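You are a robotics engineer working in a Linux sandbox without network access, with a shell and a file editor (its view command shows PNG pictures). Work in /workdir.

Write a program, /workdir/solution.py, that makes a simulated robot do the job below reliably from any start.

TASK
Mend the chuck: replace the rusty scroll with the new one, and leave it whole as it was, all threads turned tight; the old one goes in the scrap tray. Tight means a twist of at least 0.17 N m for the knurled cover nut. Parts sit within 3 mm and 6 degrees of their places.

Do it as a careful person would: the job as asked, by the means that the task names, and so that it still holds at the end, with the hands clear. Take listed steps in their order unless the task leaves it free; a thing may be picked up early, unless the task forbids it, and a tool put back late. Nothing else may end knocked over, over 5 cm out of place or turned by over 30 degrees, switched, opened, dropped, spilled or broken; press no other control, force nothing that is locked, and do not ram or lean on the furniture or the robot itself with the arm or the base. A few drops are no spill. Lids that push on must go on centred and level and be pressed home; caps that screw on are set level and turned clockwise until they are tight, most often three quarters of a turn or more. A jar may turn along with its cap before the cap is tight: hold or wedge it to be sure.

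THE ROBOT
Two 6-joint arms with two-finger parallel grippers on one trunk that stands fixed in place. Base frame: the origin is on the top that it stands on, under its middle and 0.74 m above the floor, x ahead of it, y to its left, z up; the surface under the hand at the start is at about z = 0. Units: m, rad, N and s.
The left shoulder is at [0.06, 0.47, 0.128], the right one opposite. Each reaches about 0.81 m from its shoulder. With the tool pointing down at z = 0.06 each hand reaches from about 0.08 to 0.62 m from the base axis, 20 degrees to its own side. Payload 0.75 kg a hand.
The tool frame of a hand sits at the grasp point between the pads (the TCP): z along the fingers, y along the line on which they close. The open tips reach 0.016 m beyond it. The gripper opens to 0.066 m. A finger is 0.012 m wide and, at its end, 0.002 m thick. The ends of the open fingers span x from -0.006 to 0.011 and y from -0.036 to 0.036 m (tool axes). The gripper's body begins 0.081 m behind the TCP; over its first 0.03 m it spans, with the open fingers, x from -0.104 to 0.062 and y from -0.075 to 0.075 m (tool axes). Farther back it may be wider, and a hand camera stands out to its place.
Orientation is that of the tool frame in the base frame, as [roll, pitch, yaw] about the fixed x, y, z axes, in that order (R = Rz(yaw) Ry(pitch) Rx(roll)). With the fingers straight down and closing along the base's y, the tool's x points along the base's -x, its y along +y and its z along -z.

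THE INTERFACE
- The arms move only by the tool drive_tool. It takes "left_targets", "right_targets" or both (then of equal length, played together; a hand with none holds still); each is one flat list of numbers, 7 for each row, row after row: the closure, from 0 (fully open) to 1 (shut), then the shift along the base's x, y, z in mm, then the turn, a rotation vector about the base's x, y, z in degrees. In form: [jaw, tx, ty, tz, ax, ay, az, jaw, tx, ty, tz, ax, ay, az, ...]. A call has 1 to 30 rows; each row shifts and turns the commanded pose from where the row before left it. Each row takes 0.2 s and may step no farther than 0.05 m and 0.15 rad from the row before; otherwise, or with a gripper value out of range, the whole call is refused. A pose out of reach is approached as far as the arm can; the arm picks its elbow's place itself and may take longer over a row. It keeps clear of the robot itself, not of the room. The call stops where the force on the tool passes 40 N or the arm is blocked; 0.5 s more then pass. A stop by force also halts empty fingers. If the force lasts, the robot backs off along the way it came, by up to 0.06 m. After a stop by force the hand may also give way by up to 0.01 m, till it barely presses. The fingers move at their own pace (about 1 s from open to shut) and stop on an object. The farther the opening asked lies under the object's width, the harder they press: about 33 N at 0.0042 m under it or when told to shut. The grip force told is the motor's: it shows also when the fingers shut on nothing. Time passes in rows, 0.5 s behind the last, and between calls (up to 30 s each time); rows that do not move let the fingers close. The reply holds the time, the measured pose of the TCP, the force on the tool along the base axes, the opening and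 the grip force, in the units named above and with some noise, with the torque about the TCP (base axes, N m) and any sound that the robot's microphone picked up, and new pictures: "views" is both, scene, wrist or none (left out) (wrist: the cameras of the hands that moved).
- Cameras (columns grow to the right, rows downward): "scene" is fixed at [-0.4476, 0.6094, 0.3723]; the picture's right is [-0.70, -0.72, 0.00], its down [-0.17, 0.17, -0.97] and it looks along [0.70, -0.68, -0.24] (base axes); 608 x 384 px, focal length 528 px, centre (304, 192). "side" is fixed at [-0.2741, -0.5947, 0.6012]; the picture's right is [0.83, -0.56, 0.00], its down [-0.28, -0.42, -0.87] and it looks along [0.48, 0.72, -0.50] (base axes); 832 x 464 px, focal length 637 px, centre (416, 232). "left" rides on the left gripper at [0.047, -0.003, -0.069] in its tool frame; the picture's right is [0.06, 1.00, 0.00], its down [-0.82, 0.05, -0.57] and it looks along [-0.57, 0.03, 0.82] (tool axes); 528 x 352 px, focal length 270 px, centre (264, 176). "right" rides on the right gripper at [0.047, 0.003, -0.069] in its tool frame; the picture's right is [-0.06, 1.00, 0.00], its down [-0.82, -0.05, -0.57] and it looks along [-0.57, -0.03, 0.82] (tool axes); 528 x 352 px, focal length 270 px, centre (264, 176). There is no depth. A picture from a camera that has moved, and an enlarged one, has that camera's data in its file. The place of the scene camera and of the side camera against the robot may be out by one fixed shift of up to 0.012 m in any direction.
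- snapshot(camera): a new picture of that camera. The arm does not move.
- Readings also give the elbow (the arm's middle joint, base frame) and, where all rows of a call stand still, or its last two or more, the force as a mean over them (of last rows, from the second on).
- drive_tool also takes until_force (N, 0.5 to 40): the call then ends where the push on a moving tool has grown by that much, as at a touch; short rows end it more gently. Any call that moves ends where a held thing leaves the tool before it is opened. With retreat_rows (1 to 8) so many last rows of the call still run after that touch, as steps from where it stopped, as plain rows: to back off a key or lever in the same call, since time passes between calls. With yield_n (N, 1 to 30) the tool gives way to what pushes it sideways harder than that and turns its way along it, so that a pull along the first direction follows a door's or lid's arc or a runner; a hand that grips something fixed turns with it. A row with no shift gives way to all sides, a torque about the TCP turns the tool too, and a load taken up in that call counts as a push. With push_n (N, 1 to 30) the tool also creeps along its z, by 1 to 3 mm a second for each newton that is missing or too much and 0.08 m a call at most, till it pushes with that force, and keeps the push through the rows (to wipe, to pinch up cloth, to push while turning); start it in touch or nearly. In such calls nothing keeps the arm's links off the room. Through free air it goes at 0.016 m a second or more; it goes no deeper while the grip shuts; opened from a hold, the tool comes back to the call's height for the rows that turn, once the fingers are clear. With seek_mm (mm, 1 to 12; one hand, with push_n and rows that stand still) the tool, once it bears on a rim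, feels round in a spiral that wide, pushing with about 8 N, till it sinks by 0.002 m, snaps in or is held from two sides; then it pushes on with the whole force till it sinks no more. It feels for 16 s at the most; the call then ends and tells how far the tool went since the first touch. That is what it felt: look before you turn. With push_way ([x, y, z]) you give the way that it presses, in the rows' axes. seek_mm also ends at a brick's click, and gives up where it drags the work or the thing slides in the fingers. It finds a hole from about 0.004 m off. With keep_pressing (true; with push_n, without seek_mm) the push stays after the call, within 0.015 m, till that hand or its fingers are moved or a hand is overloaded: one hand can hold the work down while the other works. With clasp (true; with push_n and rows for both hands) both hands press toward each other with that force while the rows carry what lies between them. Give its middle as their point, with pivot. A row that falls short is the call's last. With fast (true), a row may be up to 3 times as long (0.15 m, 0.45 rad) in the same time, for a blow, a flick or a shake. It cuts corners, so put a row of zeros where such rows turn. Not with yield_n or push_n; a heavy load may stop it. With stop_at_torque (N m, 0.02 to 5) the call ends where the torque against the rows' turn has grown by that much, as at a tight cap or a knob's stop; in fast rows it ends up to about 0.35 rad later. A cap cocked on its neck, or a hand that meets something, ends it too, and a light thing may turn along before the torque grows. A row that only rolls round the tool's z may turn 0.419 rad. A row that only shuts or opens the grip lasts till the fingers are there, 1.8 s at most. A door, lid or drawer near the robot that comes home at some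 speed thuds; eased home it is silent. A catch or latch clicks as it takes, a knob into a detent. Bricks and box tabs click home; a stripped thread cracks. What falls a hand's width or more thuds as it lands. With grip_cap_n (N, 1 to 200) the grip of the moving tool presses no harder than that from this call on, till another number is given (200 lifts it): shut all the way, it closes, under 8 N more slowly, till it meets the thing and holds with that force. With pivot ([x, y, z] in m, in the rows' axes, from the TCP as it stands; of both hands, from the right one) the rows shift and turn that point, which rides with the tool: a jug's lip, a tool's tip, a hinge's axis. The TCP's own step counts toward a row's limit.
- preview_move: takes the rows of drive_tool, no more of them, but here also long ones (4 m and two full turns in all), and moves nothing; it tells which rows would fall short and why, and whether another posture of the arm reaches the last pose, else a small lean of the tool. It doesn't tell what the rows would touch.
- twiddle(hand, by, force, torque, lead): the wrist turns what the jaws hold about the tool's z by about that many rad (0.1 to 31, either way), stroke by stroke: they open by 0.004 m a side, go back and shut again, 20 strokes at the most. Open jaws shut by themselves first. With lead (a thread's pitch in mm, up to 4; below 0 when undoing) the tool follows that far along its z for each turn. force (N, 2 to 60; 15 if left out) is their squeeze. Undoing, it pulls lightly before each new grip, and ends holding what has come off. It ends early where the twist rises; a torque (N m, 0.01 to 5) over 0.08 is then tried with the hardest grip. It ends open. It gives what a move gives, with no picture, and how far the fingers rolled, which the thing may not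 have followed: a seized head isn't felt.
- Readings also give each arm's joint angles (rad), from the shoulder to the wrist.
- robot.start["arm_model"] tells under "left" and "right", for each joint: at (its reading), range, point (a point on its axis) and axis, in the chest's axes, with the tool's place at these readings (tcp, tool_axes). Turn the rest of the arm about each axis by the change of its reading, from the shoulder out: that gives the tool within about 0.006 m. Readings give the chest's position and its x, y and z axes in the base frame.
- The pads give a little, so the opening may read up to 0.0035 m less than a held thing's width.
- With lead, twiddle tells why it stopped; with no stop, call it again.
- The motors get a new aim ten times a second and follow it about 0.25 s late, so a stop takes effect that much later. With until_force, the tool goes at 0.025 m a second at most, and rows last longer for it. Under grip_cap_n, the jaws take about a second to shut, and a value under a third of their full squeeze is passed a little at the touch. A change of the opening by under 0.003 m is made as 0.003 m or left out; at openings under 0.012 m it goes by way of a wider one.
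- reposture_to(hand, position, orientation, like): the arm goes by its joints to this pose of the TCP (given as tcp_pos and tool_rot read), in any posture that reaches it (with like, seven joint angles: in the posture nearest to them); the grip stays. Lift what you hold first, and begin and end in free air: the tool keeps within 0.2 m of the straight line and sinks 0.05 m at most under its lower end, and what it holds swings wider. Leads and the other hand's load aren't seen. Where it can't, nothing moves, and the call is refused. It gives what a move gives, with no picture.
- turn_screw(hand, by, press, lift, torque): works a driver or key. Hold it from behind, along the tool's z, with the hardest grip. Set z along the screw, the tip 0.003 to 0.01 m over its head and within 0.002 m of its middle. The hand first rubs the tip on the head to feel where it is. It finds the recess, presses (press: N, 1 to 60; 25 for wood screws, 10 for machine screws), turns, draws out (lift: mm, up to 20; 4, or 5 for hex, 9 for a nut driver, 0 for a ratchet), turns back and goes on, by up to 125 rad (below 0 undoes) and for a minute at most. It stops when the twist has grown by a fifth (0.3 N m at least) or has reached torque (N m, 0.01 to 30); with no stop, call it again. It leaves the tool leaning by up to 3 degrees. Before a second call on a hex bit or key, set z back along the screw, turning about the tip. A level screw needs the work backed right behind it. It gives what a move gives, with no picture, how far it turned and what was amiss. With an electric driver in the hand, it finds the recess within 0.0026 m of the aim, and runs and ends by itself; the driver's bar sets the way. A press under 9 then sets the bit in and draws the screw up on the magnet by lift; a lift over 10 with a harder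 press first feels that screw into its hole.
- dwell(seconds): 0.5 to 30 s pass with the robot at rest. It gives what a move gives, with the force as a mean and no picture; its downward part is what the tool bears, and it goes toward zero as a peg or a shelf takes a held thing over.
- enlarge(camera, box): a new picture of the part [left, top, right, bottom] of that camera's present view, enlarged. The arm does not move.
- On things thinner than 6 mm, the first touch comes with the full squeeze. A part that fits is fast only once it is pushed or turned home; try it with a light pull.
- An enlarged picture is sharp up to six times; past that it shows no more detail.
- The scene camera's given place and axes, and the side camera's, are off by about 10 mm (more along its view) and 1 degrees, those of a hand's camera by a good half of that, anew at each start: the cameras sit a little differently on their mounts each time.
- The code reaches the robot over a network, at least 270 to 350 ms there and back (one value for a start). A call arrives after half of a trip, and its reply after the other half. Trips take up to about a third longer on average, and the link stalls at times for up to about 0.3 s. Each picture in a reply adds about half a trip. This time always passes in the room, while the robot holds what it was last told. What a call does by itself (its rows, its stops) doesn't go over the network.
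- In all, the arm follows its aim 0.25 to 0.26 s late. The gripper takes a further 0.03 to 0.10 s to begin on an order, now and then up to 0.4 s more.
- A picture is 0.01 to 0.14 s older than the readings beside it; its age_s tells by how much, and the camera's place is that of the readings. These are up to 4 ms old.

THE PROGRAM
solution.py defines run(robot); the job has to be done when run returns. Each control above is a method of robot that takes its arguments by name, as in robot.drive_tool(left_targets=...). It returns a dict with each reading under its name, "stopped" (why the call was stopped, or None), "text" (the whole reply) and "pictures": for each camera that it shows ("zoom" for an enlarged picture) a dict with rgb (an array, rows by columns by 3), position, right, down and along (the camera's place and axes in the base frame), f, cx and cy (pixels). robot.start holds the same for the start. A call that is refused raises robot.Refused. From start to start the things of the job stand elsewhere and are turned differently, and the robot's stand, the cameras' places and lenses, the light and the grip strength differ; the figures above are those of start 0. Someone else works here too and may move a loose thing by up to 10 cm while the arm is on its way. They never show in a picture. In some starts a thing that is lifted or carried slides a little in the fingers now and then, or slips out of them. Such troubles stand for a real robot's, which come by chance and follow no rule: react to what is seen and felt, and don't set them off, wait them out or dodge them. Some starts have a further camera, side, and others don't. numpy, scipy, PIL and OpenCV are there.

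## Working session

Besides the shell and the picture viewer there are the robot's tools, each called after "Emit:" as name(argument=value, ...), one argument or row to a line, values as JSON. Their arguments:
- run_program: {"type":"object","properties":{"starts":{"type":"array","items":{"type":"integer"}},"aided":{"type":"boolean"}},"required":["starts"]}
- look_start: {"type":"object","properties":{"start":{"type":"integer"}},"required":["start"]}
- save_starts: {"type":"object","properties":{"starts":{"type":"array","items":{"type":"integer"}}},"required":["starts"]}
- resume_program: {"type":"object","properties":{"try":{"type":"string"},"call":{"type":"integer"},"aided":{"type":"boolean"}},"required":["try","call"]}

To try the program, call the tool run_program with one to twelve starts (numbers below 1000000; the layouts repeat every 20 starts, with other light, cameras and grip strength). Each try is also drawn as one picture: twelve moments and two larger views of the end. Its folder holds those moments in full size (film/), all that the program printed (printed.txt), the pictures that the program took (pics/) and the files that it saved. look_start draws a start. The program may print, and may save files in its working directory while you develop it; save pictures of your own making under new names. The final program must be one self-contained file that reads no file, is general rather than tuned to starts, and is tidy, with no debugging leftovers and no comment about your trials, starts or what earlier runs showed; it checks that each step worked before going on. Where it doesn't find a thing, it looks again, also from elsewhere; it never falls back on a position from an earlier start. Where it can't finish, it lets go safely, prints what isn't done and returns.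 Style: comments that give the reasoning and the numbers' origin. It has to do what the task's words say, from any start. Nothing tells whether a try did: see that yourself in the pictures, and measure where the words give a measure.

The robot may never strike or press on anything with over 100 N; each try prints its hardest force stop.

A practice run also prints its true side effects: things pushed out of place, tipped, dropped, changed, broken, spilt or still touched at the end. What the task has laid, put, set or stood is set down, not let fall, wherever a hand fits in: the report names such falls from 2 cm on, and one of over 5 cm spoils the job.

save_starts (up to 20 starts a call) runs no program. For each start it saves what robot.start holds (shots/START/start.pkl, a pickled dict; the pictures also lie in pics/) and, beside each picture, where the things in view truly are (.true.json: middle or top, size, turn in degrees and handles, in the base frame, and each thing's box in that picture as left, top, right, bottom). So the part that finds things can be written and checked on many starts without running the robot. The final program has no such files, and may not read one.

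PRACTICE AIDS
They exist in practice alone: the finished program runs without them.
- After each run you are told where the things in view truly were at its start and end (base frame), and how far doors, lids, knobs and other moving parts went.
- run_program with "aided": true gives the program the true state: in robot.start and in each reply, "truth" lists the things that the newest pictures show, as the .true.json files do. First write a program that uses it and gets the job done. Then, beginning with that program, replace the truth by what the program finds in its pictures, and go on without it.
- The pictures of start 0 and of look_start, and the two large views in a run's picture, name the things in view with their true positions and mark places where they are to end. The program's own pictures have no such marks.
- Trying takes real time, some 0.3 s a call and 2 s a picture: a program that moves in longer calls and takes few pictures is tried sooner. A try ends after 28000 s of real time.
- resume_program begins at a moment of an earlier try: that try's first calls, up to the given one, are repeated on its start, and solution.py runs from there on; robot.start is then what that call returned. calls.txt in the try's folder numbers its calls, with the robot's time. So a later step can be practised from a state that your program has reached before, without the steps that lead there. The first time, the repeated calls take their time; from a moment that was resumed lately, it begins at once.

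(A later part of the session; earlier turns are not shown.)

Emit:
run_program(
  starts=[1100,1101,1104,1105,1107,1108,1112,1115,1117,1132],
  aided=true,
)

```text
start 1100: the program ran to its end; ended at 306 s after 171 calls; force stops 0; side effects: sc nut2 is still touched; picture: runs/071_start1100/film.png
truly, at the start (base frame, m): new scroll middle [0.262, -0.243, 0.016], turned 164.0 degrees; green back cover middle [0.17, 0.0, 0.1], turned -90.0 degrees; bevel pinion middle [0.226, 0.0, 0.077], turned 89.0 degrees; bevel pinion middle [0.142, 0.049, 0.077], turned -150.0 degrees; bevel pinion middle [0.142, -0.049, 0.077], turned 151.0 degrees; knurled cover nut middle [0.198, -0.048, 0.1], turned -90.0 degrees; knurled cover nut middle [0.198, 0.048, 0.1], turned -90.0 degrees; knurled cover nut middle [0.114, 0.0, 0.1], turned -90.0 degrees; scrap top [0.2, 0.28, 0.004], turned -90.0 degrees; leaflet middle [0.44, -0.061, 0.133], turned -91.0 degrees; scrap tray middle [0.2, 0.28, 0.016], turned -90.0 degrees
truly, at the end (base frame, m): new scroll middle [0.262, -0.243, 0.016], turned 164.0 degrees; green back cover middle [0.17, 0.0, 0.1], turned -90.0 degrees; bevel pinion middle [0.226, 0.0, 0.077], turned 89.0 degrees; bevel pinion middle [0.142, 0.049, 0.077], turned -150.0 degrees; bevel pinion middle [0.142, -0.049, 0.077], turned 151.0 degrees; knurled cover nut middle [0.198, -0.048, 0.1], turned -90.0 degrees; knurled cover nut middle [0.198, 0.048, 0.1], turned -90.0 degrees; knurled cover nut middle [0.236, -0.063, 0.039], turned -140.0 degrees; scrap top [0.2, 0.28, 0.004], turned -90.0 degrees; leaflet middle [0.44, -0.061, 0.133], turned -91.0 degrees; scrap tray middle [0.2, 0.28, 0.016], turned -90.0 degrees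; box of nitrile gloves middle [0.53, 0.48, 0.033], turned -85.0 degrees
The second nut slipped out of the fingers; looking for it.
DONE true [236 -63  39] y-140 t0 244s real, 10 cpu

start 1101: the program ran to its end; ended at 349 s after 217 calls; force stops 0; side effects: sc nut2 is still touched; picture: runs/071_start1101/film.png
truly, at the start (base frame, m): new scroll middle [0.203, -0.231, 0.016], turned -36.0 degrees; green back cover middle [0.17, 0.0, 0.1], turned -90.0 degrees; bevel pinion middle [0.226, 0.0, 0.077], turned 89.0 degrees; bevel pinion middle [0.142, 0.049, 0.077], turned -150.0 degrees; bevel pinion middle [0.142, -0.049, 0.077], turned 151.0 degrees; knurled cover nut middle [0.198, -0.048, 0.1], turned -90.0 degrees; knurled cover nut middle [0.198, 0.048, 0.1], turned -90.0 degrees; knurled cover nut middle [0.114, 0.0, 0.1], turned -90.0 degrees; scrap top [0.2, 0.28, 0.004], turned -90.0 degrees; leaflet middle [0.476, 0.022, 0.133], turned -77.0 degrees; scrap tray middle [0.2, 0.28, 0.016], turned -90.0 degrees
truly, at the end (base frame, m): new scroll middle [0.203, -0.231, 0.016], turned -36.0 degrees; green back cover middle [0.17, 0.0, 0.1], turned -90.0 degrees; bevel pinion middle [0.226, 0.0, 0.077], turned 89.0 degrees; bevel pinion middle [0.142, 0.049, 0.077], turned -150.0 degrees; bevel pinion middle [0.142, -0.049, 0.077], turned 151.0 degrees; knurled cover nut middle [0.198, -0.048, 0.1], turned -90.0 degrees; knurled cover nut middle [0.198, 0.048, 0.1], turned -90.0 degrees; knurled cover nut middle [0.285, -0.101, 0.03], turned -135.0 degrees; scrap top [0.2, 0.28, 0.004], turned -90.0 degrees; leaflet middle [0.476, 0.022, 0.133], turned -77.0 degrees; scrap tray middle [0.2, 0.28, 0.016], turned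 -90.0 degrees; box of nitrile gloves middle [0.53, 0.48, 0.033], turned -85.0 degrees
The second nut slipped out of the fingers; looking for it.
DONE true [ 285 -101   30] y-135 t0 292s real, 13 cpu

start 1104: the program ran to its end; ended at 319 s after 185 calls; force stops 0; side effects: sc nut2 is still touched; picture: runs/071_start1104/film.png
truly, at the start (base frame, m): new scroll middle [0.233, -0.188, 0.016], turned 141.0 degrees; green back cover middle [0.17, -0.05, 0.1], turned -90.0 degrees; bevel pinion middle [0.226, -0.05, 0.077], turned 89.0 degrees; bevel pinion middle [0.142, -0.001, 0.077], turned -150.0 degrees; bevel pinion middle [0.142, -0.099, 0.077], turned 151.0 degrees; knurled cover nut middle [0.198, -0.098, 0.1], turned -90.0 degrees; knurled cover nut middle [0.198, -0.002, 0.1], turned -90.0 degrees; knurled cover nut middle [0.114, -0.05, 0.1], turned -90.0 degrees; scrap top [0.2, 0.23, 0.004], turned -90.0 degrees; leaflet middle [0.459, -0.068, 0.133], turned -80.0 degrees; scrap tray middle [0.2, 0.23, 0.016], turned -90.0 degrees; box of nitrile gloves middle [0.53, 0.43, 0.033], turned -85.0 degrees; lid middle [0.55, -0.61, 0.153], turned -90.0 degrees
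truly, at the end (base frame, m): new scroll middle [0.233, -0.189, 0.016], turned 141.0 degrees; green back cover middle [0.17, -0.05, 0.1], turned -90.0 degrees; bevel pinion middle [0.226, -0.05, 0.077], turned 89.0 degrees; bevel pinion middle [0.142, -0.001, 0.077], turned -150.0 degrees; bevel pinion middle [0.142, -0.099, 0.077], turned 151.0 degrees; knurled cover nut middle [0.198, -0.098, 0.1], turned -90.0 degrees; knurled cover nut middle [0.198, -0.002, 0.1], turned -90.0 degrees; knurled cover nut middle [0.301, -0.126, 0.03], turned -91.0 degrees; scrap top [0.2, 0.23, 0.004], turned -90.0 degrees; leaflet middle [0.459, -0.068, 0.133], turned -80.0 degrees; scrap tray middle [0.2, 0.23, 0.016], turned -90.0 degrees; box of nitrile gloves middle [0.53, 0.43, 0.033], turned -85.0 degrees
The second nut slipped out of the fingers; looking for it.
DONE true [ 301 -126   30] y-91 t0 269s real, 11 cpu

start 1105: the program ran to its end; ended at 364 s after 203 calls; force stops 0; side effects: sc nut2 is still touched; picture: runs/071_start1105/film.png
truly, at the start (base frame, m): new scroll middle [0.256, -0.43, 0.016], turned -180.0 degrees; green back cover middle [0.17, -0.1, 0.1], turned -90.0 degrees; bevel pinion middle [0.226, -0.1, 0.077], turned 89.0 degrees; bevel pinion middle [0.142, -0.051, 0.077], turned -150.0 degrees; bevel pinion middle [0.142, -0.149, 0.077], turned 151.0 degrees; knurled cover nut middle [0.198, -0.148, 0.1], turned -90.0 degrees; knurled cover nut middle [0.198, -0.052, 0.1], turned -90.0 degrees; knurled cover nut middle [0.115, -0.1, 0.1], turned -90.0 degrees; scrap top [0.2, 0.18, 0.004], turned -90.0 degrees; box of nitrile gloves middle [0.53, 0.38, 0.033], turned -85.0 degrees; leaflet middle [0.449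, -0.125, 0.133], turned -87.0 degrees; lid middle [0.55, -0.66, 0.153], turned -90.0 degrees; penetrating oil can middle [0.55, -0.66, 0.081], turned -90.0 degrees; scrap tray middle [0.2, 0.18, 0.016], turned -90.0 degrees
truly, at the end (base frame, m): new scroll middle [0.256, -0.43, 0.016], turned -180.0 degrees; green back cover middle [0.17, -0.1, 0.1], turned -90.0 degrees; bevel pinion middle [0.226, -0.1, 0.077], turned 89.0 degrees; bevel pinion middle [0.142, -0.051, 0.077], turned -150.0 degrees; bevel pinion middle [0.142, -0.149, 0.077], turned 151.0 degrees; knurled cover nut middle [0.198, -0.148, 0.1], turned -90.0 degrees; knurled cover nut middle [0.198, -0.052, 0.1], turned -90.0 degrees; knurled cover nut middle [0.058, -0.204, 0.031], turned 116.0 degrees; scrap top [0.2, 0.18, 0.004], turned -90.0 degrees; scrap tray middle [0.2, 0.18, 0.016], turned -90.0 degrees; box of nitrile gloves middle [0.53, 0.38, 0.033], turned -85.0 degrees; leaflet middle [0.449, -0.125, 0.133], turned -87.0 degrees
The second nut slipped out of the fingers; looking for it.
DONE true [  58 -204   31] y116 t0 292s real, 21 cpu

start 1107: the program ran to its end; ended at 324 s after 192 calls; force stops 0; side effects: sc nut2 is still touched; picture: runs/071_start1107/film.png
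truly, at the start (base frame, m): new scroll middle [0.142, -0.202, 0.016], turned 15.0 degrees; green back cover middle [0.17, 0.0, 0.1], turned -90.0 degrees; bevel pinion middle [0.226, 0.0, 0.077], turned 89.0 degrees; bevel pinion middle [0.142, 0.049, 0.077], turned -150.0 degrees; bevel pinion middle [0.142, -0.049, 0.077], turned 151.0 degrees; knurled cover nut middle [0.198, -0.048, 0.1], turned -90.0 degrees; knurled cover nut middle [0.198, 0.048, 0.1], turned -90.0 degrees; knurled cover nut middle [0.114, 0.0, 0.1], turned -90.0 degrees; scrap top [0.2, 0.28, 0.004], turned -90.0 degrees; leaflet middle [0.42, -0.051, 0.133], turned -93.0 degrees; scrap tray middle [0.2, 0.28, 0.016], turned -90.0 degrees
truly, at the end (base frame, m): new scroll middle [0.142, -0.202, 0.016], turned 15.0 degrees; green back cover middle [0.17, 0.0, 0.1], turned -90.0 degrees; bevel pinion middle [0.226, 0.0, 0.077], turned 89.0 degrees; bevel pinion middle [0.142, 0.049, 0.077], turned -150.0 degrees; bevel pinion middle [0.142, -0.049, 0.077], turned 151.0 degrees; knurled cover nut middle [0.198, -0.048, 0.1], turned -90.0 degrees; knurled cover nut middle [0.198, 0.048, 0.1], turned -90.0 degrees; knurled cover nut middle [0.238, -0.144, 0.031], turned 57.0 degrees; scrap top [0.2, 0.28, 0.004], turned -90.0 degrees; leaflet middle [0.42, -0.051, 0.133], turned -93.0 degrees; scrap tray middle [0.2, 0.28, 0.016], turned -90.0 degrees; box of nitrile gloves middle [0.53, 0.48, 0.033], turned -85.0 degrees
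The second nut slipped out of the fingers; looking for it.
DONE true [ 238 -144   31] y57 t0 283s real, 11 cpu

start 1108: the program ran to its end; ended at 320 s after 192 calls; force stops 0; side effects: sc nut2 is still touched; picture: runs/071_start1108/film.png
truly, at the start (base frame, m): new scroll middle [0.258, -0.315, 0.016], turned -37.0 degrees; green back cover middle [0.17, -0.05, 0.1], turned -90.0 degrees; bevel pinion middle [0.226, -0.05, 0.077], turned 89.0 degrees; bevel pinion middle [0.142, -0.001, 0.077], turned -150.0 degrees; bevel pinion middle [0.142, -0.099, 0.077], turned 151.0 degrees; knurled cover nut middle [0.198, -0.098, 0.1], turned -90.0 degrees; knurled cover nut middle [0.198, -0.002, 0.1], turned -90.0 degrees; knurled cover nut middle [0.115, -0.05, 0.1], turned -90.0 degrees; scrap top [0.2, 0.23, 0.004], turned -90.0 degrees; leaflet middle [0.46, 0.001, 0.133], turned -82.0 degrees; scrap tray middle [0.2, 0.23, 0.016], turned -90.0 degrees; lid middle [0.55, -0.61, 0.153], turned -90.0 degrees; penetrating oil can middle [0.55, -0.61, 0.081], turned -90.0 degrees
truly, at the end (base frame, m): new scroll middle [0.258, -0.315, 0.016], turned -37.0 degrees; green back cover middle [0.17, -0.05, 0.1], turned -90.0 degrees; bevel pinion middle [0.226, -0.05, 0.077], turned 90.0 degrees; bevel pinion middle [0.142, -0.001, 0.077], turned -150.0 degrees; bevel pinion middle [0.142, -0.099, 0.077], turned 151.0 degrees; knurled cover nut middle [0.198, -0.098, 0.1], turned -90.0 degrees; knurled cover nut middle [0.198, -0.002, 0.1], turned -90.0 degrees; knurled cover nut middle [0.284, -0.159, 0.031], turned -65.0 degrees; scrap top [0.2, 0.23, 0.004], turned -90.0 degrees; leaflet middle [0.46, 0.001, 0.133],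 turned -82.0 degrees; scrap tray middle [0.2, 0.23, 0.016], turned -90.0 degrees; box of nitrile gloves middle [0.53, 0.43, 0.033], turned -85.0 degrees
The second nut slipped out of the fingers; looking for it.
DONE true [ 284 -159   31] y-65 t0 261s real, 14 cpu

start 1112: the program ran to its end; ended at 337 s after 202 calls; force stops 0; side effects: sc nut2 is still touched; picture: runs/071_start1112/film.png
truly, at the start (base frame, m): new scroll middle [0.16, -0.34, 0.016], turned 170.0 degrees; green back cover middle [0.12, -0.1, 0.1], turned -90.0 degrees; bevel pinion middle [0.176, -0.1, 0.077], turned 89.0 degrees; bevel pinion middle [0.092, -0.051, 0.077], turned -150.0 degrees; bevel pinion middle [0.092, -0.149, 0.077], turned 151.0 degrees; knurled cover nut middle [0.148, -0.148, 0.1], turned -90.0 degrees; knurled cover nut middle [0.148, -0.052, 0.1], turned -90.0 degrees; knurled cover nut middle [0.064, -0.1, 0.1], turned -90.0 degrees; scrap top [0.15, 0.18, 0.004], turned -90.0 degrees; leaflet middle [0.351, -0.187, 0.133], turned -96.0 degrees; box of nitrile gloves middle [0.48, 0.38, 0.033], turned -85.0 degrees
truly, at the end (base frame, m): new scroll middle [0.16, -0.34, 0.016], turned 170.0 degrees; green back cover middle [0.12, -0.1, 0.1], turned -90.0 degrees; bevel pinion middle [0.176, -0.1, 0.077], turned 89.0 degrees; bevel pinion middle [0.092, -0.051, 0.077], turned -150.0 degrees; bevel pinion middle [0.092, -0.149, 0.077], turned 151.0 degrees; knurled cover nut middle [0.148, -0.148, 0.1], turned -90.0 degrees; knurled cover nut middle [0.148, -0.052, 0.1], turned -90.0 degrees; knurled cover nut middle [0.045, -0.231, 0.03], turned 117.0 degrees; scrap top [0.15, 0.18, 0.004], turned -90.0 degrees; leaflet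 middle [0.351, -0.187, 0.133], turned -96.0 degrees; box of nitrile gloves middle [0.48, 0.38, 0.033], turned -85.0 degrees; scrap tray middle [0.15, 0.18, 0.016], turned -90.0 degrees
The second nut slipped out of the fingers; looking for it.
DONE true [  45 -231   29] y117 t0 278s real, 12 cpu

start 1115: the program ran to its end; ended at 867 s after 338 calls; force stops 5, the hardest at 47 N; side effects: none; picture: runs/071_start1115/film.png
truly, at the start (base frame, m): new scroll middle [0.244, -0.27, 0.016], turned 144.0 degrees; green back cover middle [0.17, -0.1, 0.1], turned -90.0 degrees; bevel pinion middle [0.226, -0.1, 0.077], turned 89.0 degrees; bevel pinion middle [0.142, -0.051, 0.077], turned -150.0 degrees; bevel pinion middle [0.142, -0.149, 0.077], turned 151.0 degrees; knurled cover nut middle [0.198, -0.148, 0.1], turned -90.0 degrees; knurled cover nut middle [0.198, -0.052, 0.1], turned -90.0 degrees; knurled cover nut middle [0.114, -0.1, 0.1], turned -90.0 degrees; scrap top [0.2, 0.18, 0.004], turned -90.0 degrees; leaflet middle [0.434, -0.15, 0.133], turned -89.0 degrees; scrap tray middle [0.2, 0.18, 0.016], turned -90.0 degrees
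truly, at the end (base frame, m): new scroll middle [0.161, -0.274, 0.016], turned 144.0 degrees; green back cover middle [0.17, -0.1, 0.1], turned -90.0 degrees; bevel pinion middle [0.226, -0.1, 0.077], turned 89.0 degrees; bevel pinion middle [0.142, -0.051, 0.077], turned -150.0 degrees; bevel pinion middle [0.144, -0.144, 0.077], turned -26.0 degrees; knurled cover nut middle [0.198, -0.148, 0.1], turned -90.0 degrees; knurled cover nut middle [0.198, -0.052, 0.1], turned -90.0 degrees; knurled cover nut middle [0.116, -0.154, 0.016], turned -30.0 degrees; scrap top [0.2, 0.18, 0.004], turned -90.0 degrees; leaflet middle [0.434, -0.15, 0.133], turned -89.0 degrees; scrap tray middle [0.2, 0.18, 0.016], turned -90.0 degrees; box of nitrile gloves middle [0.53, 0.38, 0.033], turned -85.0 degrees
The second nut slipped out of the fingers; looking for it.
GIVEUP the second nut would not go to its place

start 1117: the program ran to its end; ended at 344 s after 196 calls; force stops 0; side effects: sc nut2 is still touched; picture: runs/071_start1117/film.png
truly, at the start (base frame, m): new scroll middle [0.094, -0.259, 0.016], turned 82.0 degrees; green back cover middle [0.17, -0.1, 0.1], turned -90.0 degrees; bevel pinion middle [0.226, -0.1, 0.077], turned 89.0 degrees; bevel pinion middle [0.142, -0.051, 0.077], turned -150.0 degrees; bevel pinion middle [0.142, -0.149, 0.077], turned 151.0 degrees; knurled cover nut middle [0.198, -0.148, 0.1], turned -90.0 degrees; knurled cover nut middle [0.198, -0.052, 0.1], turned -90.0 degrees; knurled cover nut middle [0.114, -0.1, 0.1], turned -90.0 degrees; scrap top [0.2, 0.18, 0.004], turned -90.0 degrees; box of nitrile gloves middle [0.53, 0.38, 0.033], turned -85.0 degrees; lid middle [0.55, -0.66, 0.153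], turned -90.0 degrees; penetrating oil can middle [0.55, -0.66, 0.081], turned -90.0 degrees; leaflet middle [0.447, -0.114, 0.133], turned -93.0 degrees; scrap tray middle [0.2, 0.18, 0.016], turned -90.0 degrees
truly, at the end (base frame, m): new scroll middle [0.094, -0.259, 0.016], turned 82.0 degrees; green back cover middle [0.17, -0.1, 0.1], turned -90.0 degrees; bevel pinion middle [0.226, -0.1, 0.077], turned 89.0 degrees; bevel pinion middle [0.142, -0.051, 0.077], turned -150.0 degrees; bevel pinion middle [0.142, -0.149, 0.077], turned 151.0 degrees; knurled cover nut middle [0.198, -0.148, 0.1], turned -90.0 degrees; knurled cover nut middle [0.198, -0.052, 0.1], turned -90.0 degrees; knurled cover nut middle [0.247, -0.237, 0.03], turned -155.0 degrees; scrap top [0.2, 0.18, 0.004], turned -90.0 degrees; leaflet middle [0.447, -0.114, 0.133], turned -93.0 degrees; scrap tray middle [0.2, 0.18, 0.016], turned -90.0 degrees; box of nitrile gloves middle [0.53, 0.38, 0.033], turned -85.0 degrees
The second nut slipped out of the fingers; looking for it.
DONE true [ 247 -237   30] y-155 t0 276s real, 12 cpu

start 1132: the program ran to its end; ended at 394 s after 232 calls; force stops 0; side effects: sc nut2 is still touched; picture: runs/071_start1132/film.png
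truly, at the start (base frame, m): new scroll middle [0.16, -0.34, 0.016], turned 170.0 degrees; green back cover middle [0.12, -0.1, 0.1], turned -90.0 degrees; bevel pinion middle [0.176, -0.1, 0.077], turned 89.0 degrees; bevel pinion middle [0.092, -0.051, 0.077], turned -150.0 degrees; bevel pinion middle [0.092, -0.149, 0.077], turned 151.0 degrees; knurled cover nut middle [0.148, -0.148, 0.1], turned -90.0 degrees; knurled cover nut middle [0.148, -0.052, 0.1], turned -90.0 degrees; knurled cover nut middle [0.065, -0.1, 0.1], turned -90.0 degrees; scrap top [0.15, 0.18, 0.004], turned -90.0 degrees; box of nitrile gloves middle [0.48, 0.38, 0.033], turned -85.0 degrees; leaflet middle [0.351, -0.187, 0.133], turned -95.0 degrees
truly, at the end (base frame, m): new scroll middle [0.16, -0.34, 0.016], turned 170.0 degrees; green back cover middle [0.12, -0.1, 0.1], turned -90.0 degrees; bevel pinion middle [0.176, -0.1, 0.077], turned 89.0 degrees; bevel pinion middle [0.092, -0.051, 0.077], turned -150.0 degrees; bevel pinion middle [0.093, -0.147, 0.077], turned 151.0 degrees; knurled cover nut middle [0.148, -0.148, 0.1], turned -90.0 degrees; knurled cover nut middle [0.148, -0.052, 0.1], turned -90.0 degrees; knurled cover nut middle [0.042, -0.23, 0.031], turned 89.0 degrees; scrap top [0.15, 0.18, 0.004], turned -90.0 degrees; leaflet middle [0.351, -0.187, 0.133], turned -95.0 degrees; box of nitrile gloves middle [0.48, 0.38, 0.033], turned -85.0 degrees; scrap tray middle [0.15, 0.18, 0.016], turned -90.0 degrees
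The second nut slipped out of the fingers; looking for it.
DONE true [  42 -230   31] y89 t0 318s real, 18 cpu
```

```bash
cd /workdir && cat src/[a-f]_*.py > solution.py && python3 w/lint.py solution.py; awk 'length>120' solution.py | wc -l; wc -l solution.py; python3 -m py_compile solution.py && cp solution.py solution_072.py && rm -rf src_072 && cp -r src src_072 && diff solution_066.py solution.py
```

```text
unused globals {'run'}
unused members {'__init__'}
unknown attrs {('table', 'mean')}
unused locals toppled_scroll_outline {'eye'}
unused locals nut_outline {'eye'}
long [] 1819
0
1818 solution.py
330c330
< PLATE = (0.0752, 0.0853)                        # half the sides of the blue plate under the chuck
---
> PLATE, PLATE_TOP = (0.0752, 0.0853), 0.0071     # half the sides of the blue plate under the chuck, and its height
342c342
<         z = UP * (0.0017 if (eye - a) @ (a + b) > 0 else 0.0071)
---
>         z = UP * (0.0017 if (eye - a) @ (a + b) > 0 else PLATE_TOP)
437c437
<            grip=(0, 0, 0.02), pad=0, widths=(0.0228,), opening=0.042, clear=0.0035, blob=(0.009, 0.018),
---
>            grip=(0, 0, 0.02), pad=0, widths=(0.0228, 0.015), opening=0.042, clear=0.0035, blob=(0.009, 0.018),
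846c846
<         for above in (0.03, 0.02, 0.012, 0.006, 0.003, 0):
---
>         for above in (*np.arange(0.15, 0.045, -0.01), 0.03, 0.02, 0.012, 0.006, 0.003, 0):
900c900
<         return abs(self.skew) > (0.12 if k is NUT else 0.3)
---
>         return abs(self.skew) > (0.12 if k is NUT else 0.3) or (k is NUT and abs(self.held[1, 2]) > 0.15)
1020,1021c1020,1024
<         plate = (abs(apply(inv(self.chuck), self.table.cells)[..., :2]) < PLATE).all(2)
<         return np.maximum(self.table.heights(things), plate * 0.011)        # as high as its bolts' heads
---
>         plate = self.on_plate(self.table.cells) * 0.011         # as high as its bolts' heads
>         return np.maximum(self.table.heights(things), plate)
> 
>     def on_plate(self, points):
>         return (abs(apply(inv(self.chuck), points)[..., :2]) < PLATE).all(-1)
1235c1238
<         """The poses of the spots, on the table or on the chuck, that have the part's colour and outline
---
>         """The poses of the spots, on the table, the plate or the chuck, that have the part's colour and outline
1242c1245
<                 p = p + UP * floor
---
>                 p = p + UP * max(floor, PLATE_TOP * self.on_plate(p))
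1249c1252
<                 found.append((part.likeness(shot, fit), part.standing(part.foot(fit.T, floor), fit.T[:3, :3])))
---
>                 found.append((part.likeness(shot, fit), part.standing(part.foot(fit.T, p[2]), fit.T[:3, :3])))
1318c1321
<         if (k is NUT and abs(hand.skew) > 0.3) or (k is PINION and hand.held[0, 0] > -0.5):
---
>         if (k is NUT and hand.held[2, 2] > -0.955) or (k is PINION and hand.held[0, 0] > -0.5):
1382c1385
<         return part.lying(np.r_[T[:2, 3], floor if floor > 0.02 else 0], heading(T))
---
>         return part.lying(np.r_[T[:2, 3], floor if floor > 0.02 else PLATE_TOP * self.on_plate(T[:3, 3])], heading(T))
1396c1399
<             # or nearer to it. The tips stay 5 mm over the table.
---
>             # or nearer to it.
1398,1402c1401,1402
<             middle = apply(pose, DISC)
<             pads = middle + UP * max(0, 0.009 - middle[2])
<             poses = [downward(pads, yaw + back * np.pi, lean if back else -lean)
<                      for lean in (MOST_LEAN, MOST_LEAN / 2, 0) for yaw in faces for back in (1, 0)]
<             return [shifted(T, -0.012 * T[:3, 2] - 0.003 * T[:3, 0]) for T in poses]
---
>             return [self.pinch(pose, yaw + back * np.pi, lean if back else -lean)
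>                     for lean in (MOST_LEAN, MOST_LEAN / 2, 0) for yaw in faces for back in (1, 0)]
1414a1415,1430
>     @staticmethod
>     def pinch(pose, yaw, lean, sideways=0.0):
>         """A grasp on the middle of a nut, whichever way that lies. The tips stay 5 mm over the table."""
>         middle = apply(pose, DISC)
>         T = downward(middle + UP * max(0, 0.009 - middle[2]), yaw, lean) @ rigid(turn([sideways, 0, 0]), [0, 0, 0])
>         return shifted(T, -0.012 * T[:3, 2] - 0.003 * T[:3, 0])
> 
>     def last_resorts(self, part):
>         """For a nut that lies hard by the chuck, any grasp will do that gets it out: askew, by its faces, or leant
>         sideways as far as the lower tip stays off the ground."""
>         face = math.atan2(part.pose[1, 2], part.pose[0, 2])
>         yaws = face + np.radians(sorted(range(-90, 90, 15), key=abs))
>         leans = sorted(np.linspace(-MOST_LEAN, MOST_LEAN, 9), key=abs)
>         for sideways, yaw, lean, back in itertools.product((0, 0.2, -0.2), yaws, leans, (0, np.pi)):
>             yield self.pinch(part.pose, yaw + back, lean, sideways)
> 
1420c1436
<         for T in self.grasps(hand, part):
---
>         for T in itertools.chain(self.grasps(hand, part), self.last_resorts(part) if part.kind is NUT else []):
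```

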